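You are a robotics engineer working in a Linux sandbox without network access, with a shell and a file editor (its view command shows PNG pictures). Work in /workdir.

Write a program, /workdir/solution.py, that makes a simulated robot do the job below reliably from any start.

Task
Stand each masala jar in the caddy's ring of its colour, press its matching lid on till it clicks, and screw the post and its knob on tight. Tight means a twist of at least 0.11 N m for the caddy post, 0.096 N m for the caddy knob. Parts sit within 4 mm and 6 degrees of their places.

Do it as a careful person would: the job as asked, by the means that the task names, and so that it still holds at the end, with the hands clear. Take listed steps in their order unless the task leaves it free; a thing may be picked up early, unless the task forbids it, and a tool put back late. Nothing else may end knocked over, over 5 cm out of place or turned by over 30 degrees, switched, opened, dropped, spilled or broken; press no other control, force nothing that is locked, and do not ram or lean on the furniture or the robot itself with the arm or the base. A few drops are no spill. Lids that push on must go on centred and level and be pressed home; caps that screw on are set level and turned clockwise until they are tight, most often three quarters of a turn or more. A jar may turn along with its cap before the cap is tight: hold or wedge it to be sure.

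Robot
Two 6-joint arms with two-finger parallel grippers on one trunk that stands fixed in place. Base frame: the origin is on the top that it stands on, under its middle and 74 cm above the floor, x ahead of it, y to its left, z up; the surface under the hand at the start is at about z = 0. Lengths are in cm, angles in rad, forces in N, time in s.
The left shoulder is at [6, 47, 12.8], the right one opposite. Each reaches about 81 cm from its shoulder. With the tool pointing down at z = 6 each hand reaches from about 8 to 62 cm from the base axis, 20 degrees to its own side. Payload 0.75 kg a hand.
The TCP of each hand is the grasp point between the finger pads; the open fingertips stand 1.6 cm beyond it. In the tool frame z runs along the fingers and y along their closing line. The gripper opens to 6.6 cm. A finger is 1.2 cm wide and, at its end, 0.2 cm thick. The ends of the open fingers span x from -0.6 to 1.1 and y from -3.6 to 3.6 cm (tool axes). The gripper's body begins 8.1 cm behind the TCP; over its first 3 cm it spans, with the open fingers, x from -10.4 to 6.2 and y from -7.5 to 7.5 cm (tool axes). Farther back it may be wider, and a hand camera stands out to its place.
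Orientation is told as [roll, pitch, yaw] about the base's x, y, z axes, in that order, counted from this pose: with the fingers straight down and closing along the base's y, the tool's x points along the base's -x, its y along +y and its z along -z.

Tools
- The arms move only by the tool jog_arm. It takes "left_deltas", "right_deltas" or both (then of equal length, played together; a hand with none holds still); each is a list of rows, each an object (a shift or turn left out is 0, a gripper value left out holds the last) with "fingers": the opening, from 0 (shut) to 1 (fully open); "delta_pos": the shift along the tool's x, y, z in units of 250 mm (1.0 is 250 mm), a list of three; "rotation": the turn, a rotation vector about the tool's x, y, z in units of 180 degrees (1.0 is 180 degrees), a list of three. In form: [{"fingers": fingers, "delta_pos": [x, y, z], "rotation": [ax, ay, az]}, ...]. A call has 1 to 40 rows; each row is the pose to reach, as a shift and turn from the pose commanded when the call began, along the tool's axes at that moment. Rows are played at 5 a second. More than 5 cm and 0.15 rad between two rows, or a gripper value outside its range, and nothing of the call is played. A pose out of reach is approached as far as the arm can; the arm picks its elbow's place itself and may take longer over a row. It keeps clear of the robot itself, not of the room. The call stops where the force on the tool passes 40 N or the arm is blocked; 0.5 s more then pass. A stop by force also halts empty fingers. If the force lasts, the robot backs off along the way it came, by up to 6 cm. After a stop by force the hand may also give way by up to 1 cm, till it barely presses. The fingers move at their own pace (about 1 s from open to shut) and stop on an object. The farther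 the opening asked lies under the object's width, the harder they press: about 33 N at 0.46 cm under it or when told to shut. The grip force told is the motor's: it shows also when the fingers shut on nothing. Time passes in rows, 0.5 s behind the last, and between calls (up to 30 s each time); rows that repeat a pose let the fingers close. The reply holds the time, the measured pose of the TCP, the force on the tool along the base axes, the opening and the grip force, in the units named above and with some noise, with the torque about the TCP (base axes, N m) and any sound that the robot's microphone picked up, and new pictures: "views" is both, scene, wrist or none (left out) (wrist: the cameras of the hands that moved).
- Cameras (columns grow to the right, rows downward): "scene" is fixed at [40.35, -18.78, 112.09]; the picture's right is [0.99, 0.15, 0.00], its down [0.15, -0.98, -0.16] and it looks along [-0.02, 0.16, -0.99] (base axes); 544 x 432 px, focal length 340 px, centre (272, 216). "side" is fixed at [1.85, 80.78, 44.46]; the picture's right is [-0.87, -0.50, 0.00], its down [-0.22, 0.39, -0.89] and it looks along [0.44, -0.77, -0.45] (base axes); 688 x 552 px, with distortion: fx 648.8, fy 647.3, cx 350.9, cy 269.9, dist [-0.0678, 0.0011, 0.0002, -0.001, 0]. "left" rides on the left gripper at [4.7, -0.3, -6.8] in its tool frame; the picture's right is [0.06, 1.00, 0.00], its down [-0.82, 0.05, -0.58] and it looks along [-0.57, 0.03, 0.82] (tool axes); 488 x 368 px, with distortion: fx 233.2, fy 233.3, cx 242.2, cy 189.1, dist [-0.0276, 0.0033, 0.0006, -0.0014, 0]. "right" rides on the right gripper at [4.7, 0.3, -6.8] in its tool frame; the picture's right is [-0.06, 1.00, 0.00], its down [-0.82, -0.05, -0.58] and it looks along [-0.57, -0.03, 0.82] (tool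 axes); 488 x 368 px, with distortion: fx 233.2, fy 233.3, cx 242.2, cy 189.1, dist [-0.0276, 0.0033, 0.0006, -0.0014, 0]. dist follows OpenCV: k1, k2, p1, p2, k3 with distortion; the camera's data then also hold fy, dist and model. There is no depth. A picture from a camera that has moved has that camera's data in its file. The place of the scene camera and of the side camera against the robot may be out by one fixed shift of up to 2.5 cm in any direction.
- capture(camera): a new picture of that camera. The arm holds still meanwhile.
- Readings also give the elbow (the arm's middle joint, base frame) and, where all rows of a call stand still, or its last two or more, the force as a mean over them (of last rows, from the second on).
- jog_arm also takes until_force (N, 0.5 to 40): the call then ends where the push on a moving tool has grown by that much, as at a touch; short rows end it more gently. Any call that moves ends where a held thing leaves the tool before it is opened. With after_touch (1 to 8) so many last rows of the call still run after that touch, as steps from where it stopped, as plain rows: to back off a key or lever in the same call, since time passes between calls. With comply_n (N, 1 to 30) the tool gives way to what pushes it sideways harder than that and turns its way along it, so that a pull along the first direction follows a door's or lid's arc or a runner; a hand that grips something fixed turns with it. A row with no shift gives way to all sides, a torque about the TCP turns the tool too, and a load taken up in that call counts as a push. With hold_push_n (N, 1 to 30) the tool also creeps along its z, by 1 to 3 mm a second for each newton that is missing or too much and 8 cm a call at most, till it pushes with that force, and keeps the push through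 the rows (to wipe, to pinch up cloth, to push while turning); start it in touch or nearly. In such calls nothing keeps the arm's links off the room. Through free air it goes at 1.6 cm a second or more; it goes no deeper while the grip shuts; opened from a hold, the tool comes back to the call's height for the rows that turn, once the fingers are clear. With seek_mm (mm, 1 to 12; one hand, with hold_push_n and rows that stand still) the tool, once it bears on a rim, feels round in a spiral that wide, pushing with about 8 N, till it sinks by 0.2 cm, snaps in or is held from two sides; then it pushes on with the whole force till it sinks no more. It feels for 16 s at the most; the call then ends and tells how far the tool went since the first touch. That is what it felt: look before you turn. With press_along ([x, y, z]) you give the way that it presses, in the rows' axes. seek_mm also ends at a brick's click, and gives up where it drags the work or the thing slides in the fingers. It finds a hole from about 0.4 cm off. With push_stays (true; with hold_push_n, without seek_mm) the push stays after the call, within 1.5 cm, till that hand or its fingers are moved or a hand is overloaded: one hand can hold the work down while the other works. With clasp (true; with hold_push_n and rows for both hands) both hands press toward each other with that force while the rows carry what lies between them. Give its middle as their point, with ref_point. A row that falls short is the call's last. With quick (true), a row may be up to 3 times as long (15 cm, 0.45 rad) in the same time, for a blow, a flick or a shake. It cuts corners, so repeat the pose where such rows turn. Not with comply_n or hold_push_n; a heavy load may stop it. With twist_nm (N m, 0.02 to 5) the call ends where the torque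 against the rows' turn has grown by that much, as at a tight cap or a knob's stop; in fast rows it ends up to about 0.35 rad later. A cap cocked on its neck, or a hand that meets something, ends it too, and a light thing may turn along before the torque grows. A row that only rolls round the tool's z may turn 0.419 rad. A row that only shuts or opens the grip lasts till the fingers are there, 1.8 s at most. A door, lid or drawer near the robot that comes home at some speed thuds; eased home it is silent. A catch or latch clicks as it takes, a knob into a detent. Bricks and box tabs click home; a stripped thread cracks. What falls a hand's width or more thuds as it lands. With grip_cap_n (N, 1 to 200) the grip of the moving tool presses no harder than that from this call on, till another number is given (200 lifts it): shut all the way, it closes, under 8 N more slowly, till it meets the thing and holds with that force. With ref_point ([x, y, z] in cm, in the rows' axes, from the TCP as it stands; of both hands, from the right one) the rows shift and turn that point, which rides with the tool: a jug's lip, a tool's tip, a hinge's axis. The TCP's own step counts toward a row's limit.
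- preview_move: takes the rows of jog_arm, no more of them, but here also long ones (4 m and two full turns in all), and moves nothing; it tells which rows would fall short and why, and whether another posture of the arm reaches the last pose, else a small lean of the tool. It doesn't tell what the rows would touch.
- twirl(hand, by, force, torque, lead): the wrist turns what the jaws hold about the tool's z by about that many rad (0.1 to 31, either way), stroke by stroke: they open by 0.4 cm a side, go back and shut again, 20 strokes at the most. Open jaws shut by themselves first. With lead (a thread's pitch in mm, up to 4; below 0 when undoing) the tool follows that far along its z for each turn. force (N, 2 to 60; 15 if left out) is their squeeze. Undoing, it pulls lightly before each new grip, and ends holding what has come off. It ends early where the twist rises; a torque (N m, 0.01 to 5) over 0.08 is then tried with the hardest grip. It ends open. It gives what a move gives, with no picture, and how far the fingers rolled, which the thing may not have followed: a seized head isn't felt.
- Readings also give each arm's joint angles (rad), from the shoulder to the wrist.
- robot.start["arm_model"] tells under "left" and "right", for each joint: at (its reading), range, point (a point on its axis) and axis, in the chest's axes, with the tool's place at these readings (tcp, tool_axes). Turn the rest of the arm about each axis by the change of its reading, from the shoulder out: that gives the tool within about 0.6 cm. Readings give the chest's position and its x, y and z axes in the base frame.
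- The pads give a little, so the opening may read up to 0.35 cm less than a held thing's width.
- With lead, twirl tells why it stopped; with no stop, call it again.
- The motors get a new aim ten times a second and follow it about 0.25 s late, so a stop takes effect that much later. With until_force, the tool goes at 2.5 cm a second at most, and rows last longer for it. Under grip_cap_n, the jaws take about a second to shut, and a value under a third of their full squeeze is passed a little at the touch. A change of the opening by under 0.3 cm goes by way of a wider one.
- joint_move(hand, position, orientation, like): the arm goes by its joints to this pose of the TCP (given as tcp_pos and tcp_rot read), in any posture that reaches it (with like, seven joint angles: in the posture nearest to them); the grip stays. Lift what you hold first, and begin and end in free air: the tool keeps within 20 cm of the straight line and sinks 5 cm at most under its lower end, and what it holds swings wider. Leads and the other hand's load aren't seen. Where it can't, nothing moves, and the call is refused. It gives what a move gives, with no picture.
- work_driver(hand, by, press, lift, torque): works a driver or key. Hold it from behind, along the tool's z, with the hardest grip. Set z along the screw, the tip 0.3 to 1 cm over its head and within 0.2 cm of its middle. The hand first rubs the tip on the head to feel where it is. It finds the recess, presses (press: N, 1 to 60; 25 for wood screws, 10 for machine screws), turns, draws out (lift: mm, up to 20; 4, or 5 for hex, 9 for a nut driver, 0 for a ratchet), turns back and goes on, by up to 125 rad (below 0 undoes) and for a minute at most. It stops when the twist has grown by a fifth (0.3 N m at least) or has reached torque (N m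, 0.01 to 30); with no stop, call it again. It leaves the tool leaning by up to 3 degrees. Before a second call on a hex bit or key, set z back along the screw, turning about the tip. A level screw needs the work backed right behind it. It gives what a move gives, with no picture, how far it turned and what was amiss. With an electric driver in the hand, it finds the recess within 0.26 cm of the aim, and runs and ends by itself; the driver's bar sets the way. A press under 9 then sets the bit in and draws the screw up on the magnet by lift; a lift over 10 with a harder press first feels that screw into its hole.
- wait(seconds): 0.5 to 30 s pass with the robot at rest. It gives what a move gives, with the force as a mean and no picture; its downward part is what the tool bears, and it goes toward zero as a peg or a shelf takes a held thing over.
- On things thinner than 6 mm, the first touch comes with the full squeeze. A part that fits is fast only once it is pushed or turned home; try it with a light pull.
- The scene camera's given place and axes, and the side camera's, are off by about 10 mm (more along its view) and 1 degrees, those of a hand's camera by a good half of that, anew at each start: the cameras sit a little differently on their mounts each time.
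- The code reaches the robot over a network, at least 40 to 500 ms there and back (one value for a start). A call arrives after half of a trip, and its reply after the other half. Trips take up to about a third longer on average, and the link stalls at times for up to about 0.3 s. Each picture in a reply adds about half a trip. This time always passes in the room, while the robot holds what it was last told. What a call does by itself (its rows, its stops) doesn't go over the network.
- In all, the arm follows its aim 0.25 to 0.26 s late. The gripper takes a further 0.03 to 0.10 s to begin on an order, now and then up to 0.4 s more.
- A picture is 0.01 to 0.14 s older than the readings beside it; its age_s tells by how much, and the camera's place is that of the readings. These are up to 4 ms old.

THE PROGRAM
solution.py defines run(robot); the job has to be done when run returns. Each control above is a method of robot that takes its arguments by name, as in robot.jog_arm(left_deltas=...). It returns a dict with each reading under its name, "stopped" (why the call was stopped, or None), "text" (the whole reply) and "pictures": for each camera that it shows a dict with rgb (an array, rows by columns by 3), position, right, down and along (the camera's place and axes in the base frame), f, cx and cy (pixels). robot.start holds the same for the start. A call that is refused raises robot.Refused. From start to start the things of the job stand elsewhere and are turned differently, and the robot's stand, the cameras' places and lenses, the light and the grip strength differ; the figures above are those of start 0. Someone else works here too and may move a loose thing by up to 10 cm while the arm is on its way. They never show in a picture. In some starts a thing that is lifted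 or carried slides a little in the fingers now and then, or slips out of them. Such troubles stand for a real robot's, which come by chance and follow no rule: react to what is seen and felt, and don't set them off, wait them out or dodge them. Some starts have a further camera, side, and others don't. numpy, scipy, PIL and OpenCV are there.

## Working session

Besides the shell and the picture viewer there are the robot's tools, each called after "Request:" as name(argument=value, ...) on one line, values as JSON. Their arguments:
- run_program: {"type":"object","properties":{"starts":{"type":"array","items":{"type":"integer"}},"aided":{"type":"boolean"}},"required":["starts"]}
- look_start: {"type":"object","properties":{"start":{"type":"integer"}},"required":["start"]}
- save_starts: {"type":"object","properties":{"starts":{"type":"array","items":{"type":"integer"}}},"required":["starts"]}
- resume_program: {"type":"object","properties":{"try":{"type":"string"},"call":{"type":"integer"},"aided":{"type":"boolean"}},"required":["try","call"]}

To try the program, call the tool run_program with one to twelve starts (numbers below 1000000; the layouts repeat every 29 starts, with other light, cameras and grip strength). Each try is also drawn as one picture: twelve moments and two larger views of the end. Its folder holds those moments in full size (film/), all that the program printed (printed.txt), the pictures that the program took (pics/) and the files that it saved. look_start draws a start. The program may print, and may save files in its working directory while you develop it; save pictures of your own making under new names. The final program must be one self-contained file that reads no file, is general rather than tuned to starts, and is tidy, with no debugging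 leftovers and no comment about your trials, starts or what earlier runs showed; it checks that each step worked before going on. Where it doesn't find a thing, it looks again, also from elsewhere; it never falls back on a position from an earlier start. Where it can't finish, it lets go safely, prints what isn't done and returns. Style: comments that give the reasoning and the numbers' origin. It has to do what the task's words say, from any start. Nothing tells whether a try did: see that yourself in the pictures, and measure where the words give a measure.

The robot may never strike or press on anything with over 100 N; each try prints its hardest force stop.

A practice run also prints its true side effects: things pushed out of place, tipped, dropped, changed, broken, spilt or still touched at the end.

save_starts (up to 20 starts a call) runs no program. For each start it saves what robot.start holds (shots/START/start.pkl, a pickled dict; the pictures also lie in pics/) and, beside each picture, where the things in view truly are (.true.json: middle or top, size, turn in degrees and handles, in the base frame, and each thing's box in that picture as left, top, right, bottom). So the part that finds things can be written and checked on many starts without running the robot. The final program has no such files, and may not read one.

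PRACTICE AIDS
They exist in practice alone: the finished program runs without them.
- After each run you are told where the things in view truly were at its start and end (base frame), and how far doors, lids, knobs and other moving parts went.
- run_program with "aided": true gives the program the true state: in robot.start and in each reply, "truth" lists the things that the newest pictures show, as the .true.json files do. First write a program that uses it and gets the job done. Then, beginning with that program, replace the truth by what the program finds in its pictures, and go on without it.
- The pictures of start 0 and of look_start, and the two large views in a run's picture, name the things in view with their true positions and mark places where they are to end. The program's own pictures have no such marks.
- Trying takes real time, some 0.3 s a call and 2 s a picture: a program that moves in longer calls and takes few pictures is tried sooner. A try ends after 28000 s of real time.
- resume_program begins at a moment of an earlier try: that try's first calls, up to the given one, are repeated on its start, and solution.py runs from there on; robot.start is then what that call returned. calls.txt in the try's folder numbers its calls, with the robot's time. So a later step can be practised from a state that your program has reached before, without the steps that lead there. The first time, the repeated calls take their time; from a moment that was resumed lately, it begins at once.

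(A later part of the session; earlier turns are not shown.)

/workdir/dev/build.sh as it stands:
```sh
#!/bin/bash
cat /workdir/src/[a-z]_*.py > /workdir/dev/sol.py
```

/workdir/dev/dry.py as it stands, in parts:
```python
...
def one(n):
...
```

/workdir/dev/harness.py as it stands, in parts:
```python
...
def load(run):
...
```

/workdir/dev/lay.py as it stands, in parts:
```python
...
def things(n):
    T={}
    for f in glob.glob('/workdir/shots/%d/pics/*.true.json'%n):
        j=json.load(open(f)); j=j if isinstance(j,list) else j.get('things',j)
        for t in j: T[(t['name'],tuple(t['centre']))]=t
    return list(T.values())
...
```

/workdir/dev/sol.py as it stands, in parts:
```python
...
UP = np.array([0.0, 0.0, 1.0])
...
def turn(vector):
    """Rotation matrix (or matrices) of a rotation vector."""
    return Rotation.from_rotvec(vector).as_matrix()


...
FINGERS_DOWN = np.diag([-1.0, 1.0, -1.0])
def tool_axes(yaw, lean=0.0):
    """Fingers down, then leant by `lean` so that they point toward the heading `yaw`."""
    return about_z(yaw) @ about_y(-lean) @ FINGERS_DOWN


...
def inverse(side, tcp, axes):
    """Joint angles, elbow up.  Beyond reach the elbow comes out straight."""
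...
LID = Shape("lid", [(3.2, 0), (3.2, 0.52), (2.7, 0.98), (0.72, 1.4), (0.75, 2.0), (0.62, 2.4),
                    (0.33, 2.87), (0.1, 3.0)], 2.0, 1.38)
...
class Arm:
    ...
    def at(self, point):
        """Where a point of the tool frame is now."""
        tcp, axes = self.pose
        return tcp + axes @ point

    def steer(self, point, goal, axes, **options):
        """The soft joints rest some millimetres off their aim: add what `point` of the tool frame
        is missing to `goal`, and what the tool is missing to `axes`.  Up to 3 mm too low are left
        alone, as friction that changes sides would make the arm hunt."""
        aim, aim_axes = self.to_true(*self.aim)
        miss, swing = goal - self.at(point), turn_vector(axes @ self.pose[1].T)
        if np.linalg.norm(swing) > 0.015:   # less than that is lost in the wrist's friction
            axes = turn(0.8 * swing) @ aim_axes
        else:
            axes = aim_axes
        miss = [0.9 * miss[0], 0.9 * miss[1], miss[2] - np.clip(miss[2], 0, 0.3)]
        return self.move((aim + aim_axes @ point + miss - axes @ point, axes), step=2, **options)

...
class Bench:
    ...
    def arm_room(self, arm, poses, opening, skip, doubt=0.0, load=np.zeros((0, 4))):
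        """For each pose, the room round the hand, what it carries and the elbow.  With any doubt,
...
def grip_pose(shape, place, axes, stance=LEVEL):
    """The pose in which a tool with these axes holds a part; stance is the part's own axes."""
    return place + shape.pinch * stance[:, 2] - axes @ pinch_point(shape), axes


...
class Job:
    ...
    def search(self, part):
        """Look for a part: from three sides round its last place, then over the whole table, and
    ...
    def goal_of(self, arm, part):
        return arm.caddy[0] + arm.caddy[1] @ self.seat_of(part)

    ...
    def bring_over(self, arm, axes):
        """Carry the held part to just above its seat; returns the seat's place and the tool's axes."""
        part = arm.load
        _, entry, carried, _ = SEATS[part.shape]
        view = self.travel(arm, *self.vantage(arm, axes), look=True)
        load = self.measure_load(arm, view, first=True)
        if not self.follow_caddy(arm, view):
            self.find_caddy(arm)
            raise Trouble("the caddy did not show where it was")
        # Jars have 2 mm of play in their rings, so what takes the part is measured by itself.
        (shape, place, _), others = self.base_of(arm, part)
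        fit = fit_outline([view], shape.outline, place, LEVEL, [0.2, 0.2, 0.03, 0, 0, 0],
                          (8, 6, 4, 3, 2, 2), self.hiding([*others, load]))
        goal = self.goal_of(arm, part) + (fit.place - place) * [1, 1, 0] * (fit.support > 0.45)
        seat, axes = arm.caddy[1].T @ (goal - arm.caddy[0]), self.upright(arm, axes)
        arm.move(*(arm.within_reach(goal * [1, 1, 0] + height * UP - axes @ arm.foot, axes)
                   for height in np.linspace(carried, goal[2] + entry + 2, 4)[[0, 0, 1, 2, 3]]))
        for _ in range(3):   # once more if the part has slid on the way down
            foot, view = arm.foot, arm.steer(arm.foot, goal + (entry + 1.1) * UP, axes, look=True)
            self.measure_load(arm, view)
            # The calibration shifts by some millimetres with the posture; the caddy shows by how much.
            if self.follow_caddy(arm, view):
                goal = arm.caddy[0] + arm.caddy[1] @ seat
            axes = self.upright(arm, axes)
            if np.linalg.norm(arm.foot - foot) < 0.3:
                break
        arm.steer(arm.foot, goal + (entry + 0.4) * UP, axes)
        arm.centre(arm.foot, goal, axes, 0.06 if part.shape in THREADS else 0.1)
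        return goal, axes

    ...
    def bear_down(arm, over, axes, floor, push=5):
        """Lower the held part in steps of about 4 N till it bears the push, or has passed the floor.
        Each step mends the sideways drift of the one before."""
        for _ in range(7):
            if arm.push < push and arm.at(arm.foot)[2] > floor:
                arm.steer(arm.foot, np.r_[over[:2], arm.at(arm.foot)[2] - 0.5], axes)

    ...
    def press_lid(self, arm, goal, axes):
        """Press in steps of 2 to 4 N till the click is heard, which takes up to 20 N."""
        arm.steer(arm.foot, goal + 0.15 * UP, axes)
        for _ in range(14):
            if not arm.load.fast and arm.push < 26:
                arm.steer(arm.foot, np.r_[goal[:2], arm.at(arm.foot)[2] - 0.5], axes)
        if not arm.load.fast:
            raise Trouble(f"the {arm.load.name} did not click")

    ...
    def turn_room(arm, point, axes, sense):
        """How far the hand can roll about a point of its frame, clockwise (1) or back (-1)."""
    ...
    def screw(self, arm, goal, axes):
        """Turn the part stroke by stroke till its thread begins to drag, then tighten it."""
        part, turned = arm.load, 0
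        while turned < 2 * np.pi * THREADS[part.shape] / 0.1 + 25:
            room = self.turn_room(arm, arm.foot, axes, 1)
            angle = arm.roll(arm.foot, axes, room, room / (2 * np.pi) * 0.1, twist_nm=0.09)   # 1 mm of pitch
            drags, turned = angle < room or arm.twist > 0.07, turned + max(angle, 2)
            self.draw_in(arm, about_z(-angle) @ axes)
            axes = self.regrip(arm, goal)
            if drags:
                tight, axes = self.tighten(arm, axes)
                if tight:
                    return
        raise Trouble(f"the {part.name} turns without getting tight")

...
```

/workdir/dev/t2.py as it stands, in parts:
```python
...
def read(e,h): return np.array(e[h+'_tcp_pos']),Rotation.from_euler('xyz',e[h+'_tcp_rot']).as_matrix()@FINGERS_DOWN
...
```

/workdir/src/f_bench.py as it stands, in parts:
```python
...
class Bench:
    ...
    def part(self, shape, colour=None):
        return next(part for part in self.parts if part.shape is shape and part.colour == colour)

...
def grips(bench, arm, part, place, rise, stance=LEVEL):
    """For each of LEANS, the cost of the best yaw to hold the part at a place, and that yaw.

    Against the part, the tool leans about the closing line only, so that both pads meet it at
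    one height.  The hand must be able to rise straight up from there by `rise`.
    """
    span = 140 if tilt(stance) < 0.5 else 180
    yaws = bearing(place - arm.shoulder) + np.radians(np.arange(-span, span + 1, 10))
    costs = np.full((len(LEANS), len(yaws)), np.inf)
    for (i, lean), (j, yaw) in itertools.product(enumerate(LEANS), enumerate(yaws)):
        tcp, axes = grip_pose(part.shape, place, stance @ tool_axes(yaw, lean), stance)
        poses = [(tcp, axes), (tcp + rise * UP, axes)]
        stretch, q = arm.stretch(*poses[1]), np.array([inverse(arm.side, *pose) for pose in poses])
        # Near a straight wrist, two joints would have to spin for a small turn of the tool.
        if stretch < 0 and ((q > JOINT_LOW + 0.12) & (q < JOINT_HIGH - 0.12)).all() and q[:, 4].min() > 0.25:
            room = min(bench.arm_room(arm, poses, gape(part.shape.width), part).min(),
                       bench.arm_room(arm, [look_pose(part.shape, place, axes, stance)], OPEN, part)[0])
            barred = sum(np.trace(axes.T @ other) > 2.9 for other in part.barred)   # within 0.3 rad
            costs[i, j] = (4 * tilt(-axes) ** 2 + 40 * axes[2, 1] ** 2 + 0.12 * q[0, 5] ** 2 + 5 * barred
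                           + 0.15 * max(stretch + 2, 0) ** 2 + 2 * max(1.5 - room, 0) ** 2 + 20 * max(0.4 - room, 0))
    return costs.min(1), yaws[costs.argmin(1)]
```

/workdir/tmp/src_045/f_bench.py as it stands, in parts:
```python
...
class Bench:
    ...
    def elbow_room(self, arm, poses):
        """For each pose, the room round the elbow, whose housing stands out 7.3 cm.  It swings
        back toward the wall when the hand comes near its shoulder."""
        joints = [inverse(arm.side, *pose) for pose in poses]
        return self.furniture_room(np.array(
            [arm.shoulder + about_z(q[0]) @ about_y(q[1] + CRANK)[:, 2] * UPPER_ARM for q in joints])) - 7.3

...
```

```bash
cd /workdir/dev; cat > t61.py <<'EOF'
from watch import *
import sys
def chain(run):
    L=load(run); out=[]
    aim={s:None for s in('left','right')}
    def rd(e,s): return np.array(e[s+'_tcp_pos']),Rotation.from_euler('xyz',e[s+'_tcp_rot']).as_matrix()@FINGERS_DOWN
    for e in L:
        if e['call']=='start':
            aim={s:rd(e,s) for s in aim}; prev=e; continue
        kw=e['kw']
        if e['call']=='joint_move':
            s=kw['hand']; aim[s]=(np.array(kw['position']),Rotation.from_euler('xyz',kw['orientation']).as_matrix()@FINGERS_DOWN)
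        elif e['call']=='jog_arm':
            s='left' if 'left_deltas' in kw else 'right'; r=kw[s+'_deltas'][-1]; a=aim[s]
            aim[s]=(a[0]+a[1]@np.array(r['delta_pos'])*25,a[1]@turn(np.array(r['rotation'])*np.pi))
            if e['stopped'] or 'out of reach' in e['text']: aim[s]=rd(e,s)
            out.append((e,s,aim[s],prev))
        prev=e
    return out
if __name__=='__main__':
  for run in sys.argv[1:]:
    C=chain(run)
    for i,(e,s,a,p) in enumerate(C):
        if p[s+'_grip_force']>10 and e[s+'_grip_force']<3 and e['tag'] in('press_lid','stand_jar'):
            nx=C[i+1]
            print(run,e['n'],e['tag'],'dt %.1f'%(e['t']-p['t']),'Fz %.1f>%.1f'%(p[s+'_force'][2],e[s+'_force'][2]),'z-aim %.2f>%.2f next %.2f'%(p[s+'_tcp_pos'][2]-a[0][2],e[s+'_tcp_pos'][2]-a[0][2],nx[0][s+'_tcp_pos'][2]-nx[2][0][2]),'elbow %.2f'%e[s+'_joint angles'][3])
        if run.endswith('129') and e['n']==220: print(e['text'])
EOF
python3 t61.py 049_start129 049_start130 049_start131
```

```text
049_start129 52 stand_jar dt 1.5 Fz 2.2>0.2 z-aim -0.14>-0.15 next -1.53 elbow 0.96
049_start129 69 stand_jar dt 1.0 Fz 0.9>1.5 z-aim 0.49>0.34 next -1.79 elbow 0.77
049_start129 102 stand_jar dt 1.1 Fz 1.1>1.3 z-aim 0.03>-0.24 next -0.98 elbow 1.06
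049_start129 121 stand_jar dt 1.4 Fz 7.0>0.3 z-aim 0.12>0.13 next -1.33 elbow 1.11
049_start129 138 stand_jar dt 1.9 Fz 6.7>0.3 z-aim 0.70>0.68 next -1.11 elbow 1.35
049_start129 155 stand_jar dt 1.1 Fz 1.2>2.4 z-aim 0.51>0.31 next -1.34 elbow 0.95
049_start129 185 stand_jar dt 1.9 Fz 5.5>-0.3 z-aim 0.54>0.54 next -1.21 elbow 1.44
049_start129 202 stand_jar dt 1.0 Fz 2.1>1.8 z-aim 0.56>0.46 next -0.91 elbow 1.52
049_start129 220 press_lid dt 2.1 Fz 9.7>0.3 z-aim 1.06>1.79 next 0.00 elbow 0.27
t: 422.0
left_tcp_pos: [44.14, -1.56, 12.13]
left_tcp_rot: [-0.045, -0.211, -0.885]
left_force: [-3.0, 4.0, 0.3]
left_mean force: [-3.23, 3.84, -0.76]
left_ft_torque: [-0.14, -0.13, 0.02]
left_width: 3.24
left_grip_force: 0.0
left_joint angles: [0.89, 1.023, 0.0, 0.269, 0.045, 1.639, 0.007]
left_elbow: [24.33, 24.7, 23.03]
right_tcp_pos: [35.15, -47.22, 23.05]
right_tcp_rot: [0.033, 0.047, -0.016]
right_force: [2.5, -0.5, -1.1]
right_mean force: [1.55, -0.13, 0.03]
right_ft_torque: [-0.05, -0.02, 0.01]
right_width: 6.58
right_grip_force: 0.2
right_joint angles: [-0.028, -0.192, 0.0, 1.777, 0.031, 1.606, -0.012]
right_elbow: [5.98, -46.96, 43.27]
left joints allow a turn about the tool's z of: [0.0, 0.0]
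chest position: [0.01, 0.01, 12.81]
chest axes: [[1.0, 0.0, 0.0], [0.0, 1.0, 0.0], [0.0, 0.0, 1.0]]
049_start129 334 press_lid dt 1.1 Fz 14.8>14.1 z-aim 1.72>1.58 next 0.11 elbow 0.97
049_start129 349 press_lid dt 1.9 Fz 4.6>1.0 z-aim -0.33>-0.34 next -0.05 elbow 0.89
049_start129 365 press_lid dt 1.9 Fz 3.2>-2.2 z-aim 0.13>0.11 next -1.63 elbow 0.87
049_start129 381 press_lid dt 1.4 Fz 5.8>-0.3 z-aim -1.18>-1.17 next -1.32 elbow 1.17
049_start129 398 press_lid dt 1.0 Fz 6.0>8.6 z-aim 0.93>0.74 next -1.18 elbow 1.40
049_start129 413 press_lid dt 1.5 Fz 3.9>-2.2 z-aim -1.90>-1.83 next -2.40 elbow 0.61
049_start130 46 stand_jar dt 1.0 Fz 0.6>0.7 z-aim 0.60>0.47 next -1.23 elbow 1.02
049_start130 67 stand_jar dt 1.0 Fz 1.8>1.7 z-aim -0.03>-0.18 next -1.42 elbow 0.81
049_start130 105 stand_jar dt 1.0 Fz 5.2>-0.1 z-aim -0.14>-0.26 next -1.51 elbow 1.02
049_start130 136 stand_jar dt 1.0 Fz 6.0>0.7 z-aim -0.04>-0.20 next -0.83 elbow 1.06
049_start130 155 stand_jar dt 1.0 Fz 3.1>1.0 z-aim 0.65>0.44 next -1.19 elbow 1.18
049_start130 176 stand_jar dt 1.0 Fz 10.8>2.6 z-aim 0.67>0.51 next -0.94 elbow 1.26
049_start130 192 stand_jar dt 1.0 Fz 4.9>1.8 z-aim 0.77>0.57 next -1.15 elbow 1.37
049_start130 215 stand_jar dt 1.0 Fz 3.3>0.0 z-aim -0.54>-0.55 next -1.34 elbow 0.90
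049_start130 229 press_lid dt 1.0 Fz 0.4>0.0 z-aim -1.28>-1.25 next -1.68 elbow 0.67
049_start130 283 press_lid dt 0.9 Fz 7.9>-0.3 z-aim 0.60>0.58 next 0.28 elbow 0.95
049_start130 300 press_lid dt 1.0 Fz 3.5>-1.5 z-aim -0.53>-0.77 next -0.84 elbow 0.97
049_start130 320 press_lid dt 1.0 Fz 3.4>1.3 z-aim 1.01>0.64 next 0.01 elbow 0.81
049_start130 335 press_lid dt 1.0 Fz 3.9>0.7 z-aim -1.68>-1.95 next -0.82 elbow 0.77
049_start130 367 press_lid dt 1.2 Fz 11.1>1.4 z-aim 0.85>0.63 next -0.99 elbow 1.30
049_start130 381 press_lid dt 1.1 Fz 11.1>1.6 z-aim 0.84>0.55 next -1.07 elbow 1.42
049_start131 51 stand_jar dt 1.5 Fz 3.2>1.0 z-aim -0.57>-0.56 next -1.57 elbow 0.87
049_start131 85 stand_jar dt 1.1 Fz 2.9>0.0 z-aim -0.20>-0.20 next -1.46 elbow 1.04
049_start131 116 stand_jar dt 2.0 Fz 5.7>-0.6 z-aim -0.26>-0.25 next -1.62 elbow 1.05
049_start131 134 stand_jar dt 1.1 Fz 2.3>-1.4 z-aim -0.67>-0.66 next 0.02 elbow 0.89
049_start131 152 stand_jar dt 1.0 Fz 9.8>2.8 z-aim 0.88>0.62 next -1.31 elbow 1.20
049_start131 171 stand_jar dt 1.9 Fz 0.9>0.3 z-aim -0.46>-0.48 next -1.64 elbow 0.92
049_start131 202 stand_jar dt 1.9 Fz 6.9>-0.6 z-aim 0.70>0.72 next -1.30 elbow 1.30
049_start131 220 stand_jar dt 2.5 Fz 11.0>-0.9 z-aim 0.72>0.74 next -1.16 elbow 1.40
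049_start131 235 press_lid dt 1.1 Fz 6.4>4.1 z-aim -0.21>-0.15 next -1.21 elbow 0.83
049_start131 252 press_lid dt 1.1 Fz 7.4>-0.5 z-aim 0.76>0.43 next 0.08 elbow 0.88
049_start131 269 press_lid dt 2.3 Fz 8.8>-0.4 z-aim 0.21>0.23 next 0.03 elbow 0.81
049_start131 286 press_lid dt 1.1 Fz 6.1>5.8 z-aim 0.85>0.78 next 0.10 elbow 1.08
049_start131 316 press_lid dt 1.3 Fz 4.5>1.8 z-aim 0.45>0.31 next -0.86 elbow 1.13
049_start131 330 press_lid dt 1.2 Fz 7.0>2.5 z-aim 0.22>0.01 next -1.19 elbow 1.22
049_start131 346 press_lid dt 1.8 Fz 8.4>0.5 z-aim 0.23>0.21 next -1.29 elbow 1.23
049_start131 365 press_lid dt 1.3 Fz 4.6>-0.8 z-aim -0.64>-0.63 next -0.14 elbow 0.71
```

```bash
cd /workdir/dev; ls ../runs | tail -32 | tr '\n' ' '; cat > t62.py <<'EOF'
import re,glob,sys
import numpy as np
from harness import load
rows=[]
for d in sorted(glob.glob('/workdir/runs/04[1-9]_*'))+sorted(glob.glob('/workdir/runs/03[5-9]_*')):
    try: T=open(d+'/detail.txt').read().split('\n')
    except: continue
    L={e['n']:(e.get('left_joint angles'),e.get('right_joint angles'),e['kw']) for e in load(d.split('/')[-1])}
    st=None
    for l in T:
        m=re.search(r'\] trip (.*)',l)
        if m: part=m[1]
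        m=re.search(r'plan (left|right) lean (\S+)',l)
        if m: side,lean=m[1],float(m[2])
        if re.search(r'\] bring_over',l): st=0
        elif re.search(r'\] (press_lid|stand_jar|find_thread)',l): st=None
        m=re.search(r'\[(\d+)\] steer r (\S+) t (\S+) z (\S+)',l)
        if m and st is not None:
            q=L[int(m[1])][side=='right']
            rows.append((q[3],st,float(m[2]),float(m[4]),lean,part,d[-12:],'snap' in l)); st+=1
for lo,hi in[(0,.45),(.45,.55),(.55,.65),(.65,.75),(.75,.85),(.85,1),(1,1.2),(1.2,3)]:
    for k in(0,1):
        z=np.array([r[3] for r in rows if lo<=r[0]<hi and r[1]==k])
        if len(z): print(lo,hi,'steer',k,'n',len(z),'z mean %.2f min %.2f max %.2f'%(z.mean(),z.min(),z.max()))
for r in rows:
    if r[7] or r[3]<-0.9 or r[0]<0.55: print(r)
import collections
print(sorted(collections.Counter((r[5].split()[-1],r[4]) for r in rows if r[1]==0).items()))
EOF
python3 t62.py
```

```text
038_start111 038_start112 038_start113 038_start121 039_start114 039_start115 039_start116 039_start117 040_start118 040_start119 041_start120 041_start122 041_start147 041_start148 042_start147 043_start147 044_start123 044_start124 044_start125 044_start126 044_start127 044_start128 045_start0 046_start128 047_start128 048_start124 049_start129 049_start130 049_start131 049_start153 049_start155 049_start157 Traceback (most recent call last):
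  File "/workdir/dev/t62.py", line 19, in <module>
    q=L[int(m[1])][side=='right']
      ~^^^^^^^^^^^
KeyError: 482
```

```bash
cd /workdir/dev; sed -i 's/        if m and st is not None:/        if m and st is not None and int(m[1]) in L:/' t62.py; python3 t62.py
```

```text
0 0.45 steer 0 n 1 z mean 0.22 min 0.22 max 0.22
0 0.45 steer 1 n 2 z mean 0.67 min 0.61 max 0.72
0.45 0.55 steer 0 n 5 z mean -0.98 min -1.52 max -0.35
0.45 0.55 steer 1 n 2 z mean -0.10 min -0.18 max -0.02
0.55 0.65 steer 0 n 24 z mean -0.47 min -1.03 max -0.10
0.55 0.65 steer 1 n 16 z mean -0.02 min -0.76 max 0.83
0.65 0.75 steer 0 n 73 z mean -0.32 min -0.94 max 0.02
0.65 0.75 steer 1 n 67 z mean 0.12 min -0.71 max 0.80
0.75 0.85 steer 0 n 112 z mean -0.28 min -1.15 max 0.54
0.75 0.85 steer 1 n 112 z mean 0.07 min -0.87 max 0.60
0.85 1 steer 0 n 111 z mean -0.26 min -1.17 max 0.53
0.85 1 steer 1 n 123 z mean 0.10 min -1.00 max 0.59
1 1.2 steer 0 n 60 z mean -0.16 min -1.02 max 0.52
1 1.2 steer 1 n 61 z mean 0.15 min -0.24 max 0.71
1.2 3 steer 0 n 142 z mean 0.04 min -0.52 max 3.04
1.2 3 steer 1 n 145 z mean 0.12 min -0.36 max 0.54
(0.545, 0, -0.03, -0.99, 0.25, 'blue lid', '041_start148', False)
(0.74, 0, -0.07, -0.94, -0.15, 'orange lid', '041_start148', False)
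(0.916, 1, -0.18, -1.0, 0.25, 'blue jar', '044_start123', False)
(0.4, 0, -0.05, 0.22, 0.25, 'red lid', '044_start123', False)
(0.45, 1, 0.15, -0.18, 0.25, 'red lid', '044_start123', False)
(0.469, 2, 0.13, -0.03, 0.25, 'red lid', '044_start123', False)
(0.499, 3, 0.02, -0.04, 0.25, 'red lid', '044_start123', False)
(0.916, 0, -0.23, -1.17, 0.45, 'yellow jar', '044_start124', False)
(1.026, 0, -0.1, -1.02, 0.0, 'purple lid', '044_start124', False)
(0.546, 2, 0.03, 0.35, 0.25, 'blue lid', '044_start127', False)
(0.543, 0, -0.12, -1.52, 0.25, 'blue lid', '049_start129', True)
(0.309, 1, 0.11, 0.61, 0.25, 'blue lid', '049_start129', False)
(0.283, 2, -0.34, 0.06, 0.25, 'blue lid', '049_start129', False)
(0.304, 3, -0.31, -0.06, 0.25, 'blue lid', '049_start129', False)
(0.304, 4, -0.28, -0.01, 0.25, 'blue lid', '049_start129', False)
(0.305, 5, -0.28, -0.01, 0.25, 'blue lid', '049_start129', False)
(0.597, 0, 0.02, -1.03, 0.45, 'blue lid', '036_start108', False)
(0.848, 0, -0.17, -1.15, 0.45, 'yellow jar', '036_start110', False)
(0.513, 0, 0.02, -0.35, 0.12, 'yellow lid', '038_start112', False)
(0.538, 1, -0.02, -0.02, 0.12, 'yellow lid', '038_start112', False)
(0.545, 0, -0.06, -0.96, 0.0, 'knob', '038_start112', False)
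(0.548, 0, -0.0, -1.08, 0.25, 'orange lid', '038_start121', False)
(0.442, 1, -0.05, 0.72, 0.25, 'orange lid', '038_start121', False)
(0.726, 0, -0.14, -0.91, 0.06, 'post', '038_start121', False)
[(('jar', -0.45), 1), (('jar', -0.3), 2), (('jar', -0.15), 1), (('jar', 0.0), 105), (('jar', 0.06), 16), (('jar', 0.12), 9), (('jar', 0.18), 14), (('jar', 0.25), 11), (('jar', 0.35), 37), (('jar', 0.45), 25), (('jar', 0.55), 7), (('knob', 0.0), 21), (('knob', 0.06), 5), (('knob', 0.12), 3), (('lid', -0.45), 3), (('lid', -0.3), 11), (('lid', -0.15), 8), (('lid', 0.0), 114), (('lid', 0.06), 31), (('lid', 0.12), 12), (('lid', 0.18), 22), (('lid', 0.25), 30), (('lid', 0.35), 7), (('lid', 0.45), 3), (('lid', 0.55), 1), (('post', 0.0), 26), (('post', 0.06), 3)]
```

```bash
cd /workdir; grep -n "did not click" runs/049_start129/detail.txt | head; n=$(grep -n "did not click" runs/049_start129/detail.txt | head -1 | cut -d: -f1); sed -n "$((n-42)),$((n+55))p" runs/049_start129/detail.txt | cut -c1-150; cat dev/e.sh
```

```text
507:  TROUBLE in press_lid the yellow lid did not click
508:  TROUBLE in trip the yellow lid did not click
  [277] fit refit: d [-0.074  0.039 -0.424] turn [ 0. -0.  0.] sup 0.81 n 81
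  [279] steer r -0.03 t 0.02 z -0.24 ang 0.010 F [4.1, -4.8, 0.5]
  [279] fit refit: d [0.025 0.024 0.077] turn [0. 0. 0.] sup 0.83 n 69
  [280] steer r 0.07 t -0.04 z 0.26 ang 0.005 F [5.6, -7.2, 1.6]
  [281] steer r 0.03 t -0.03 z 0.01 ang 0.005 F [6.3, -7.7, 0.7]
  width 1.38 grip 22.1
[284 t=563.6] check_seat left red lid 
  [284] fit fit_caddy: d [ 0.041 -0.     0.003] turn [0.    0.    0.018] sup 0.69 n 257
  [284] fit check_seat: d [ 0.049 -0.015 -0.034] turn [ 1.458  0.893 -0.   ] sup 0.92 n 85
  seat off [-0.015  0.057  0.   ] tilt 0.0 
[284 t=563.6] recover
[284 t=563.6] trip yellow lid
[284 t=563.6] plan yellow lid
  plan right lean -0.30 yaws 1.11 -0.56 from [ 11.962 -34.864   0.2  ] wait None
[285 t=569.2] pick right yellow lid 
  [286] fit refit: d [-0.085 -0.108 -0.296] turn [0. 0. 0.] sup 0.76 n 71
  [288] steer r 0.11 t -0.04 z -0.11 ang 0.010 F [1.7, 0.4, 1.3]
  [288] fit refit: d [-0.036 -0.002  0.014] turn [-0.  0. -0.] sup 0.72 n 55
  [289] steer r -0.06 t -0.06 z 0.02 ang 0.009 F [0.8, 0.6, 1.5]
  [290] steer r 0.05 t -0.01 z -0.02 ang 0.009 F [0.1, 1.0, 2.2]
  width 1.34 grip 21.9
[292 t=579.0] bring_over right 
  [293] load: d [0.013 0.012 0.008] turn [-0.002  0.245 -0.   ] foot [-0.359  0.012  2.946] at [ 41.692 -15.545  12.257]
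  [293] fit fit_caddy: d [-0.386 -0.09  -0.163] turn [-0.    -0.     1.304] sup 0.53 n 153
  [293] fit bring_over: d [ 0.019 -0.064  0.097] turn [-0.  0. -0.] sup 0.65 n 52
  [295] steer r -0.01 t 0.02 z -0.23 ang 0.017 F [6.9, 6.5, 0.6]
  [295] load: d [ 0.005 -0.004 -0.008] turn [0.    0.091 0.   ] foot [-0.354  0.008  2.938] at [41.489 -7.495  8.095]
  [295] fit fit_caddy: d [0.242 0.043 0.187] turn [-0.     0.    -0.692] sup 0.47 n 118
  [296] steer r -0.14 t 0.04 z -0.42 ang 0.012 F [8.5, 7.8, 1.1]
  [297] steer r -0.16 t 0.05 z 0.02 ang 0.011 F [-1.2, -1.3, -3.0]
  [298] steer r -0.02 t 0.01 z 0.26 ang 0.005 F [-3.7, -2.0, -1.7]
[298 t=590.1] press_lid right  
  [299] steer r 0.20 t -0.03 z 0.61 ang 0.006 F [4.8, 5.1, 1.8]
  [300] steer r 0.15 t -0.01 z 0.27 ang 0.011 F [7.3, 5.3, 7.8]
  [301] steer r 0.15 t -0.02 z 0.49 ang 0.024 F [7.2, 5.3, 10.2]
  [302] steer r 0.05 t 0.01 z 0.53 ang 0.019 F [-0.9, -1.0, 7.9]
  [303] steer r 0.01 t 0.01 z 0.46 ang 0.011 F [-3.9, -3.4, 11.8]
  [304] steer r 0.15 t -0.01 z 0.41 ang 0.016 F [3.6, 2.1, 16.7]
  [305] steer r 0.17 t 0.01 z 0.48 ang 0.018 F [3.0, 1.1, 18.6]
  [306] steer r 0.15 t 0.01 z 0.43 ang 0.015 F [-3.2, -3.2, 21.0]
  [307] steer r 0.12 t -0.04 z 0.32 ang 0.010 F [-3.2, -3.7, 23.4]
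  [308] steer r 0.11 t -0.04 z 0.47 ang 0.010 F [4.4, 1.9, 32.8]
  TROUBLE in press_lid the yellow lid did not click
  TROUBLE in trip the yellow lid did not click
[308 t=598.8] recover
[310 t=600.9] put_down right  
  [311] load: d [ 0.173 -0.05  -0.068] turn [1.127 5.051 0.   ] foot [-0.181 -0.042  2.87 ] at [14.185 -0.213  3.57 ]
  [312] steer r -0.24 t -0.03 z -0.81 ang 0.042 F [1.1, 6.3, 3.5]
  [313] steer r 0.03 t -0.03 z -0.11 ang 0.007 F [1.4, 8.4, 2.4]
  [314] steer r 0.01 t -0.01 z 0.23 ang 0.004 F [0.6, 5.7, 6.0]
  [316] fit refit: d [ 0.016  0.043 -0.114] turn [-0.  0.  0.] sup 0.91 n 82
[316 t=612.7] trip yellow lid
[316 t=612.7] plan yellow lid
  plan right lean 0.00 yaws 1.39 0.84 from [14.702 -0.469  0.086] wait None
[316 t=612.7] pick right yellow lid 
  [317] fit refit: d [-0.025 -0.05  -0.123] turn [0. 0. 0.] sup 0.89 n 85
  [319] steer r -0.12 t -0.13 z -0.10 ang 0.008 F [1.2, 0.8, 2.0]
  [319] fit refit: d [-0.017  0.01   0.047] turn [-0.  0. -0.] sup 0.95 n 79
  [320] steer r -0.04 t -0.01 z -0.00 ang 0.009 F [0.8, 0.7, 1.9]
  [321] steer r -0.01 t 0.04 z 0.03 ang 0.008 F [-0.1, 1.6, 1.7]
  width 1.37 grip 22.6
[322 t=623.6] bring_over right 
  [323] load: d [0.005 0.019 0.042] turn [-0.278 -0.678  0.   ] foot [0.25  0.019 3.034] at [ 48.387 -10.992  12.424]
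  [323] fit fit_caddy: d [-0.024  0.278 -0.226] turn [ 0.   -0.   -1.51] sup 0.50 n 163
  [323] fit bring_over: d [-0.022  0.025 -0.017] turn [0. 0. 0.] sup 0.76 n 58
  [325] steer r 0.04 t 0.08 z -0.12 ang 0.006 F [7.6, 8.6, 1.1]
  [325] load: d [ 0.    -0.003 -0.004] turn [ 0.001 -0.029  0.   ] foot [0.25  0.016 3.03 ] at [41.424 -7.266  8.16 ]
  [325] fit fit_caddy: d [ 0.059 -0.308  0.265] turn [ 0.    -0.     0.945] sup 0.66 n 191
  [326] steer r -0.04 t -0.01 z -0.06 ang 0.005 F [7.5, 8.8, 0.9]
[326 t=632.5] press_lid right  
  [327] steer r 0.07 t -0.02 z 0.41 ang 0.008 F [6.4, 7.3, 2.9]
  [328] steer r 0.09 t -0.02 z 0.48 ang 0.015 F [5.8, 7.7, 5.3]
  [329] steer r 0.09 t -0.01 z 0.50 ang 0.015 F [-0.2, 1.2, 4.1]
  [330] steer r 0.15 t -0.03 z 0.35 ang 0.019 F [4.9, 5.3, 10.2]
  [331] steer r 0.13 t -0.04 z 0.47 ang 0.022 F [1.4, 0.7, 9.9]
  [332] steer r -0.03 t -0.02 z 0.44 ang 0.013 F [-2.3, -2.5, 10.4]
  [333] steer r -0.02 t 0.09 z 0.18 ang 0.008 F [-0.1, 1.2, 14.8] heard: snap
[335 t=641.6] check_seat right yellow lid 
  [335] fit fit_caddy: d [0.018 0.019 0.026] turn [ 0.    -0.    -0.107] sup 0.67 n 338
  [335] fit check_seat: d [-0.127 -0.043  0.146] turn [-0.366  0.537 -0.   ] sup 0.90 n 89
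  seat off [-0.231  0.026  0.   ] tilt 0.0 
[335 t=641.6] recover
[335 t=641.6] trip green lid
[335 t=641.6] plan green lid
  plan right lean -0.30 yaws -2.13 0.46 from [ 60.718 -29.487   0.2  ] wait None
[335 t=641.6] pick right green lid 
  [336] fit refit: d [-0.006  0.037 -0.511] turn [-0. -0.  0.] sup 0.85 n 80
  [338] steer r 0.43 t -0.06 z 0.54 ang 0.017 F [0.2, -0.3, 3.0]
  [338] fit refit: d [-0.037 -0.051  0.019] turn [ 0. -0.  0.] sup 0.90 n 66
  [339] steer r 0.07 t 0.03 z -0.53 ang 0.002 F [3.9, 0.2, 0.9]
  [340] steer r 0.03 t -0.05 z 0.57 ang 0.002 F [0.7, -0.6, 1.8]
  [341] steer r 0.02 t -0.06 z 0.06 ang 0.004 F [1.2, -0.3, 3.0]
  width 1.37 grip 21.9
[342 t=657.7] bring_over right 
  [343] load: d [ 0.016  0.003 -0.007] turn [-0.085  1.316 -0.   ] foot [-0.244  0.003  3.034] at [31.832 -5.294 12.414]
  [343] fit fit_caddy: d [-0.005  0.029  0.007] turn [0.   0.   0.17] sup 0.64 n 221
  [343] fit bring_over: d [ 0.041 -0.107  0.096] turn [ 0.  0. -0.] sup 0.94 n 67
  [345] steer r -0.02 t -0.02 z -0.45 ang 0.016 F [4.6, 9.6, 1.9]
#!/bin/bash
cd /workdir; PYTHONPATH=dev:$PYTHONPATH python3 -c "from ed import *; import sys; exec(sys.stdin.read())" && bash dev/build.sh
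```

```bash
cd /workdir; cp -r src tmp/src_049; dev/e.sh <<'EOF'
sub(D,'''        alone, as friction that changes sides would make the arm hunt."""
        aim, aim_axes''','''        alone, as friction that changes sides would make the arm hunt."""
        if self.load and self.load.fast and self.load.shape is LID:
            return None   # a lid that has clicked on would take its jar along
        aim, aim_axes''')
sub(G,'''            if np.linalg.norm(arm.foot - foot) < 0.3:
                break''','''            if part.fast or np.linalg.norm(arm.foot - foot) < 0.3:   # a sagging arm can click a lid on early
                break''')
sub(G,'''            if not arm.load.fast and arm.push < 26:''','''            if arm.push < 26:''')
sub(G,'''            room = self.turn_room(arm, arm.foot, axes, 1)
''','''            # A hand that pulled up would lighten the caddy, which would then turn along unfelt.
            self.bear_down(arm, arm.at(arm.foot), axes, arm.at(arm.foot)[2] - 0.4, 3.5)
            room = self.turn_room(arm, arm.foot, axes, 1)
''')
sub(F,'''+ 0.15 * max(stretch + 2, 0) ** 2''','''+ 0.5 * max(stretch + 2, 0) ** 2''')
EOF
cat dev/dry.py; grep -n "stretch + 2" -B3 -A2 src/f_bench.py
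```

```text
"""Kinematic dry run: perfect perception, exact arm.  Checks limits and room along every row."""
import sys,pickle,io,contextlib,time; sys.path.insert(0,'/workdir/dev')
import sol; from sol import *
from lay import things
np.set_printoptions(precision=2,suppress=True,linewidth=200)
class Refused(Exception): pass
class Mock:
    Refused=Refused
    def __init__(s,n):
        s.start=pickle.load(open('/workdir/shots/%d/start.pkl'%(n%29),'rb')); s.r=dict(s.start); s.t=0; s.calls=0
        s.pose={h:(np.array(s.r[h+'_tcp_pos']),Rotation.from_euler('xyz',s.r[h+'_tcp_rot']).as_matrix()@FINGERS_DOWN) for h in SHOULDER}
        s.notes=[]; s.job=None; s.part=None; s.turned=0; s.worst=(9,''); s.high=0
    def jog_arm(s,views=None,twist_nm=None,grip_cap_n=None,**k):
        (key,rows),=k.items(); h=key.split('_')[0]; p0,a0=last=s.pose[h]; s.calls+=1; stopped=None
        arm=[a for a in s.job.arms if a.side==h][0]; stack=[]; f=sys._getframe(1)
        while f: stack.append(f.f_code.co_name); f=f.f_back
        who='/'.join(x for x in stack[::-1] if x not in('<module>','one','trip','move','swing','steer','centre','work','mount'))
        assert len(rows)<=40
        for i,row in enumerate(rows):
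            p,a=p0+a0@np.array(row['delta_pos'])*25,a0@turn(np.array(row['rotation'])*np.pi)
            assert np.linalg.norm(p-last[0])<5.0001 and np.linalg.norm(turn_vector(last[1].T@a))<.15001,(who,i)
            q=inverse(h,p,a); ql=inverse(h,*last)
            if (q<JOINT_LOW-[0,0,.03,0,0,0]).any() or (q>JOINT_HIGH).any() or np.abs(q-ql).max()>.6: s.notes.append('LIMIT %s %s %s %s'%(s.part and s.part.name,who,q,ql))
            if 'fingers' in row:
                w=row['fingers']*OPEN; s.r[h+'_width']=max(w,s.part.shape.width) if w<.01 else w
            b=s.job.bench
            if b is not None:
                tp=arm.to_true(p,a); load=np.zeros((0,4))
                if arm.load and 'travel' in who: load=np.c_[arm.foot+circles(np.zeros((1,3)),arm.load.shape.radius,8)[0]@arm.load_axes.T,np.zeros(8)]
                if arm.load and 'travel' in who and (i<3 or len(rows)-i<4): load=np.zeros((0,4))
                skip=s.part if (arm.load or 'travel' not in who) else None
                room=b.arm_room(arm,[tp],s.r[h+'_width'],skip,0,load)[0]
                if room<s.worst[0]: s.worst=(round(room,2),'%s %s row %d/%d %s'%(s.part and s.part.name,who,i,len(rows),why(b,arm,tp,s.r[h+'_width'],skip,load)))
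                if 'travel' in who and 'overview' not in who: s.high=max(s.high,p[2])
            last=p,a; s.t+=.2
            if 'screw' in who and 'regrip' not in who:
                s.turned+=.145
                if twist_nm and s.turned>17: stopped='twist'; break
            if 'screw' not in who: s.turned=0
        s.t+=.7+.2*(views is not None); s.pose[h]=last
        s.r[h+'_tcp_pos']=list(last[0]); s.r[h+'_tcp_rot']=list(Rotation.from_matrix(last[1]@FINGERS_DOWN).as_euler('xyz'))
        s.r[h+'_ft_torque']=list(-last[1][:,2]*(.04+max(s.turned-17,0)*.45)); s.r[h+'_force']=[0,0,6 if 'bear_down' in who and arm.at(arm.foot)[2]<job_goal(s,arm)+.8 or 'find_thread' in who and 'bear' not in who and 'centre' not in who else 0]; s.r.update(stopped=stopped,text='heard: snap' if 'press_lid' in who else '',t=s.t)
        return dict(s.r)
    def joint_move(s,hand,position,orientation,like): return dict(s.r)
def job_goal(s,arm): return s.job.goal_of(arm,arm.load)[2]
def why(b,arm,tp,w,skip,load):
    balls=np.vstack([hand_points(w),load]); P=tp[0]+balls[:,:3]@tp[1].T; r=b.room(P[:,None],balls[:,3:],skip); k=r.argmin(); q=inverse(arm.side,*tp)
    el=tp[0]; e=b.elbow_room(arm,[tp])[0]
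    if e<r[k]: return 'elbow %s q %s'%(el,q)
    near=[p.name for p in b.parts if p is not skip and apart(p.place,P[k])<p.shape.radius+balls[k,3]+r[k]+.1]
    return 'ball %s at %s furn %.1f %s'%(balls[k,:3],P[k],b.furniture_room(P[k]),near)
class V:
    def mask(s,p): pass
def view(arm):
    v=V(); v.tcp,v.tool=arm.pose; v.eye=v.tcp; return v
def fit(views,outline,place,axes,*a,**k):
    f=Fit(place,axes); f.support=.9; f.count=200; return f
sol.Arm.view=view; Job.vantage0=Job.vantage; sol.fit_outline=fit; Job.spot=lambda s,arm,part,view:True; sol.scan=lambda *a:[]
Job.measure_caddy=lambda s,arm,view,*a,**k:True; sol.fit_close=lambda v,sh,p:fit(0,0,p,LEVEL); Job.vantage=lambda s,arm,axes:arm.within_reach(s.goal_of(arm,arm.load)*[1,1,0]+SEATS[arm.load.shape][2]*UP-axes@arm.foot,axes)
Job.check_seat=lambda s,arm,part,view:(setattr(part,"seat",s.seat_of(part)),setattr(part,"place",s.goal_of(arm,part)))
Job.measure_load=lambda s,arm,view,**k:(arm.load.shape,arm.at(arm.foot),LEVEL)
def one(n):
    g=np.random.default_rng(n); R=Mock(n); job=R.job=Job(R); T=things(n%29)
    c=[t for t in T if 'caddy' in t['name']][0]; mid=np.array(c['centre'])*[1,1,0]; b=Bench(mid)
    for arm in job.arms: arm.offsets=np.radians(g.normal(size=6)*[.2,.6,.6,2,2,2]); arm.caddy=(mid,about_z(np.radians(c['yaw'])+(n>=29)*g.uniform(0,6.3)))
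    job.arms[1].caddy=job.arms[0].caddy
    for sh in (JAR,LID):
        P=[np.r_[t['centre'][:2],t['foot_top_z'][0]] for t in T if t['name'].endswith(sh.name)]
        for p,i in zip(P,g.permutation(8)): b.part(sh,COLOURS[i]).place=p
    for p in b.parts:
        while p.place is None:
            b.wall=68.7 if n%29 in(1,12,13) else 73.7; x=np.array([g.uniform(6,66),mid[1]+g.choice([-1,1])*g.uniform(20,57),.2]) if n%2 else np.array([g.uniform(54,67),mid[1]+g.choice([-1,1])*g.uniform(24,34),.2])
            if b.is_table(x) and b.furniture_room(x)>2.4 and 13.5<min(apart(x,s) for s in SHOULDER.values())<63 and all(q.place is None or apart(q.place,x)>8.5 for q in b.parts): p.place=x
    for a in job.arms[::-1]: a.swing(*job.parking(a)); a.parked=True
    job.bench=b; b.wall=68.7 if n%29 in(1,12,13) else 73.7
    for arm in job.arms:
        job.overview(arm); job.overview(arm,1)
    R.t=0; trips=0; t=time.time()
    for part in job.order():
        R.part=part
        try:
            for k in range(4):
                if part.seat is None:
                    with contextlib.redirect_stdout(io.StringIO()): job.trip(part)
                    trips+=1
            assert part.seat is not None
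        except Trouble as e:
            R.notes.append('TROUBLE %s %s %s'%(part.name,part.place,e)); part.seat=job.seat_of(part); part.place=job.goal_of(job.arms[0],part)
            for a in job.arms: a.load=None
    job.use(None)
    print(n,'trips',trips,'t %.0f'%R.t,'calls',R.calls,'high %.0f'%R.high,'room',*R.worst,*['\n   '+x for x in R.notes[:3]],flush=True)
if __name__=='__main__':
    for n in range(int(sys.argv[1]),int(sys.argv[2])): one(n)
189-                       bench.arm_room(arm, [look_pose(part.shape, place, axes, stance)], OPEN, part)[0])
190-            barred = sum(np.trace(axes.T @ other) > 2.9 for other in part.barred)   # within 0.3 rad
191-            costs[i, j] = (4 * tilt(-axes) ** 2 + 40 * axes[2, 1] ** 2 + 0.12 * q[0, 5] ** 2 + 5 * barred
192:                           + 0.5 * max(stretch + 2, 0) ** 2 + 2 * max(1.5 - room, 0) ** 2 + 20 * max(0.4 - room, 0))
193-    return costs.min(1), yaws[costs.argmin(1)]
```

```bash
cd /workdir/dev; cat > t63.py <<'EOF'
from dry import *
import collections
S=[]
pl=Job.plan
def plan(s,part):
    r=pl(s,part); arm,lean,py,ey,spot=r
    if spot is None:
        pose=grip_pose(part.shape,s.goal_of(arm,part)+2.5*UP,tool_axes(ey,lean))
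        S.append((part.shape.name,lean,inverse(arm.side,*pose)[2]))
    return r
Job.plan=plan
for n in range(int(sys.argv[1]),int(sys.argv[2])): one(n)
for sh in('jar','lid','post','knob'):
    e=np.array([x[2] for x in S if x[0]==sh]); print(sh,'elbow pct',np.percentile(e,[0,3,10,30]),sorted(collections.Counter(float(x[1]) for x in S if x[0]==sh).items()))
EOF
(python3 t63.py 0 8 > /tmp/a.txt 2>&1 &  python3 t63.py 37 45 > /tmp/b.txt 2>&1; wait); cut -c1-220 /tmp/a.txt /tmp/b.txt
```

```text
Traceback (most recent call last):
  File "/workdir/dev/t63.py", line 12, in <module>
    for n in range(int(sys.argv[1]),int(sys.argv[2])): one(n)
                                                       ~~~^^^
  File "/workdir/dev/dry.py", line 77, in one
    job.overview(arm); job.overview(arm,1)
    ~~~~~~~~~~~~^^^^^
  File "/workdir/dev/sol.py", line 1148, in overview
    views.append(arm.swing(*pose, look=True) if views else self.travel(arm, *pose, fingers=OPEN, look=True))
                 ~~~~~~~~~^^^^^^^^^^^^^^^^^^
  File "/workdir/dev/sol.py", line 639, in swing
    return self.move(*self.arc(self.to_true(*self.aim), (tcp, axes)), **options)
           ~~~~~~~~~^^^^^^^^^^^^^^^^^^^^^^^^^^^^^^^^^^^^^^^^^^^^^^^^^^^^^^^^^^^^
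  File "/workdir/dev/sol.py", line 594, in move
    self.reply = self.robot.jog_arm(**{self.side + "_deltas": rows}, **options)
                 ~~~~~~~~~~~~~~~~~~^^^^^^^^^^^^^^^^^^^^^^^^^^^^^^^^^^^^^^^^^^^^
  File "/workdir/dev/dry.py", line 33, in jog_arm
    if room<s.worst[0]: s.worst=(round(room,2),'%s %s row %d/%d %s'%(s.part and s.part.name,who,i,len(rows),why(b,arm,tp,s.r[h+'_width'],skip,load)))
                                                                                                            ~~~^^^^^^^^^^^^^^^^^^^^^^^^^^^^^^^^^^^^
  File "/workdir/dev/dry.py", line 48, in why
    el=tp[0]; e=b.elbow_room(arm,[tp])[0]
                ^^^^^^^^^^^^
AttributeError: 'Bench' object has no attribute 'elbow_room'
Traceback (most recent call last):
  File "/workdir/dev/t63.py", line 12, in <module>
    for n in range(int(sys.argv[1]),int(sys.argv[2])): one(n)
                                                       ~~~^^^
  File "/workdir/dev/dry.py", line 77, in one
    job.overview(arm); job.overview(arm,1)
    ~~~~~~~~~~~~^^^^^
  File "/workdir/dev/sol.py", line 1148, in overview
    views.append(arm.swing(*pose, look=True) if views else self.travel(arm, *pose, fingers=OPEN, look=True))
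                 ~~~~~~~~~^^^^^^^^^^^^^^^^^^
  File "/workdir/dev/sol.py", line 639, in swing
    return self.move(*self.arc(self.to_true(*self.aim), (tcp, axes)), **options)
           ~~~~~~~~~^^^^^^^^^^^^^^^^^^^^^^^^^^^^^^^^^^^^^^^^^^^^^^^^^^^^^^^^^^^^
  File "/workdir/dev/sol.py", line 594, in move
    self.reply = self.robot.jog_arm(**{self.side + "_deltas": rows}, **options)
                 ~~~~~~~~~~~~~~~~~~^^^^^^^^^^^^^^^^^^^^^^^^^^^^^^^^^^^^^^^^^^^^
  File "/workdir/dev/dry.py", line 33, in jog_arm
    if room<s.worst[0]: s.worst=(round(room,2),'%s %s row %d/%d %s'%(s.part and s.part.name,who,i,len(rows),why(b,arm,tp,s.r[h+'_width'],skip,load)))
                                                                                                            ~~~^^^^^^^^^^^^^^^^^^^^^^^^^^^^^^^^^^^^
  File "/workdir/dev/dry.py", line 48, in why
    el=tp[0]; e=b.elbow_room(arm,[tp])[0]
                ^^^^^^^^^^^^
AttributeError: 'Bench' object has no attribute 'elbow_room'
```

```bash
cd /workdir/dev; python3 - <<'EOF'
s=open('dry.py').read()
s=s.replace("    el=tp[0]; e=b.elbow_room(arm,[tp])[0]\n    if e<r[k]: return 'elbow %s q %s'%(el,q)\n","    e=b.arm_room(arm,[tp],w,skip,0,load)[0]\n    if e<r[k]-.01: return 'other (elbow, guard, table) tcp %s q %s'%(tp[0],q)\n")
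open('dry.py','w').write(s)
EOF
(python3 t63.py 0 8 > /tmp/a.txt 2>&1 &  python3 t63.py 37 45 > /tmp/b.txt 2>&1; wait); cut -c1-220 /tmp/a.txt /tmp/b.txt
```

```text
Still running in the background as job /tmp/bash_jobs.1000/32a2a0cd98fe (pid 6779).
```

```bash
cut -c1-220 /tmp/a.txt /tmp/b.txt; ps aux | grep t63 | head
```

```text
0 trips 22 t 704 calls 417 high 29 room 0.93 pink lid pick/grip row 0/1 other (elbow, guard, table) tcp [ 20.11 -45.38   3.15] q [ 0.14 -0.37  2.67 -0.02  0.99 -0.12]
1 trips 21 t 679 calls 405 high 30 room 1.06 post put_down/travel row 1/31 ball [ 3.  -7.5 -8.1] at [ 66.94 -35.43  26.18] furn 1.8 [] 
   LIMIT green lid pick/travel [ 0.89  0.49  1.08 -0.    1.58  0.03] [ 0.85  0.83  0.43 -0.    2.    0.03]
2 trips 23 t 721 calls 429 high 30 room 1.04 knob put_down row 0/1 other (elbow, guard, table) tcp [17.29 -0.06  2.63] q [1.28 0.9  0.88 0.13 1.79 0.29]
3 trips 23 t 718 calls 427 high 31 room 1.03 red lid press_lid row 0/1 ball [ 0.8  -0.83  1.62] at [45.18 -3.2   8.63] furn 11.1 ['red jar']
4 trips 23 t 716 calls 429 high 29 room 0.99 knob put_down row 0/1 other (elbow, guard, table) tcp [15.96 -0.31  2.73] q [ 1.36  0.44  1.65 -0.    0.87 -0.  ]
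5 trips 25 t 780 calls 462 high 31 room 0.49 knob screw/draw_in row 0/1 ball [-0.3   1.95  1.62] at [39.9  -0.78 13.54] furn 18.2 ['post']
37 trips 21 t 666 calls 401 high 30 room 1.03 white lid press_lid row 0/1 ball [ 0.8  -0.83  1.62] at [46.55  1.46  8.63] furn 10.0 ['white jar']
38 trips 23 t 727 calls 430 high 31 room 0.82 knob put_down row 0/1 other (elbow, guard, table) tcp [15.89 -1.01  2.63] q [ 1.36  0.32  1.93 -0.    0.44  0.  ]
39 trips 19 t 614 calls 375 high 30 room 0.14 knob pick/grip row 0/1 other (elbow, guard, table) tcp [16.4  37.96  3.1 ] q [-0.72 -0.52  2.76  0.    0.89 -0.  ]
40 trips 23 t 722 calls 432 high 29 room 0.82 knob put_down row 0/1 other (elbow, guard, table) tcp [15.89  0.01  2.63] q [-1.36  0.34  1.89 -0.    0.46 -0.  ]
41 trips 23 t 724 calls 426 high 29 room 1.03 white lid press_lid row 0/1 ball [ 0.8  -0.83  1.62] at [ 22.23 -11.69   8.63] furn 25.8 ['white jar']
42 trips 21 t 693 calls 406 high 34 room -0.11 green lid put_down/travel row 4/27 ball [0.28 2.29 4.2 ] at [68.81 30.28 19.2 ] furn -0.1 []
43 trips 24 t 732 calls 441 high 30 room 1.07 green lid let_go row 0/1 ball [ 0.8  -1.76  1.62] at [47.18  2.75  8.67] furn 9.5 ['green jar']
44 trips 23 t 730 calls 438 high 30 room 0.43 knob screw/draw_in row 0/1 ball [-0.3   1.95  1.62] at [39.73 -0.66 13.54] furn 18.3 ['post']
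jar elbow pct [0.78 0.85 0.87 0.93] [(0.0, 35), (0.06, 3), (0.12, 5), (0.18, 4), (0.25, 2), (0.35, 6), (0.45, 8), (0.55, 1)]
lid elbow pct [0.67 0.73 0.77 0.8 ] [(-0.45, 1), (-0.3, 2), (-0.15, 1), (0.0, 31), (0.06, 3), (0.12, 5), (0.18, 5), (0.25, 7), (0.35, 5), (0.45, 4)]
post elbow pct [0.56 0.59 0.65 0.75] [(0.0, 7), (0.06, 1)]
knob elbow pct [0.58 0.59 0.61 0.63] [(0.0, 4), (0.06, 3), (0.12, 1)]
agent     6809  0.0  0.0   4320  2664 ?        S    20:12   0:00 grep t63
```

```bash
cd /workdir/dev; pkill -f t63.py; python3 - <<'EOF'
from lay import things
for n in (1,12,13):
    print(n,[(t['name'][-3:],t['centre'][:2]) for t in things(n) if t['centre'][0]>58])
EOF
cat > t64.py <<'EOF'
from dry import *
tr=Job.travel
def travel(s,arm,tcp,axes,**k):
    if arm.load and arm.at(arm.foot)[0]>60:
        mv=arm.move
        def move(*path,**kk):
            print(arm.load.name,arm.at(arm.foot),'lean',arm.lean); 
            for p in path[:9]: print('   ',p[0]+p[1]@arm.foot,p[1][:,2])
            return mv(*path,**kk)
        arm.move=move
        try: return tr(s,arm,tcp,axes,**k)
        finally: del arm.move
    return tr(s,arm,tcp,axes,**k)
Job.travel=travel
one(42)
EOF
timeout 400 python3 t64.py
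```

```text
1 []
12 []
13 [('lid', [60.4, -29.7])]
42 trips 21 t 693 calls 406 high 34 room -0.11 green lid put_down/travel/travel row 4/27 ball [0.28 2.29 4.2 ] at [68.81 30.28 19.2 ] furn -0.1 []
```

```bash
cd /workdir/dev; sed -i 's/arm.at(arm.foot)\[0\]>60/arm.load.name=="green lid"/; s/        try: return tr(s,arm,tcp,axes,\*\*k)/        try: tr(s,arm,tcp,axes,**k); sys.exit()/; s/path\[:9\]/path[:14]/' t64.py; timeout 400 python3 t64.py
```

```text
(no output)
```

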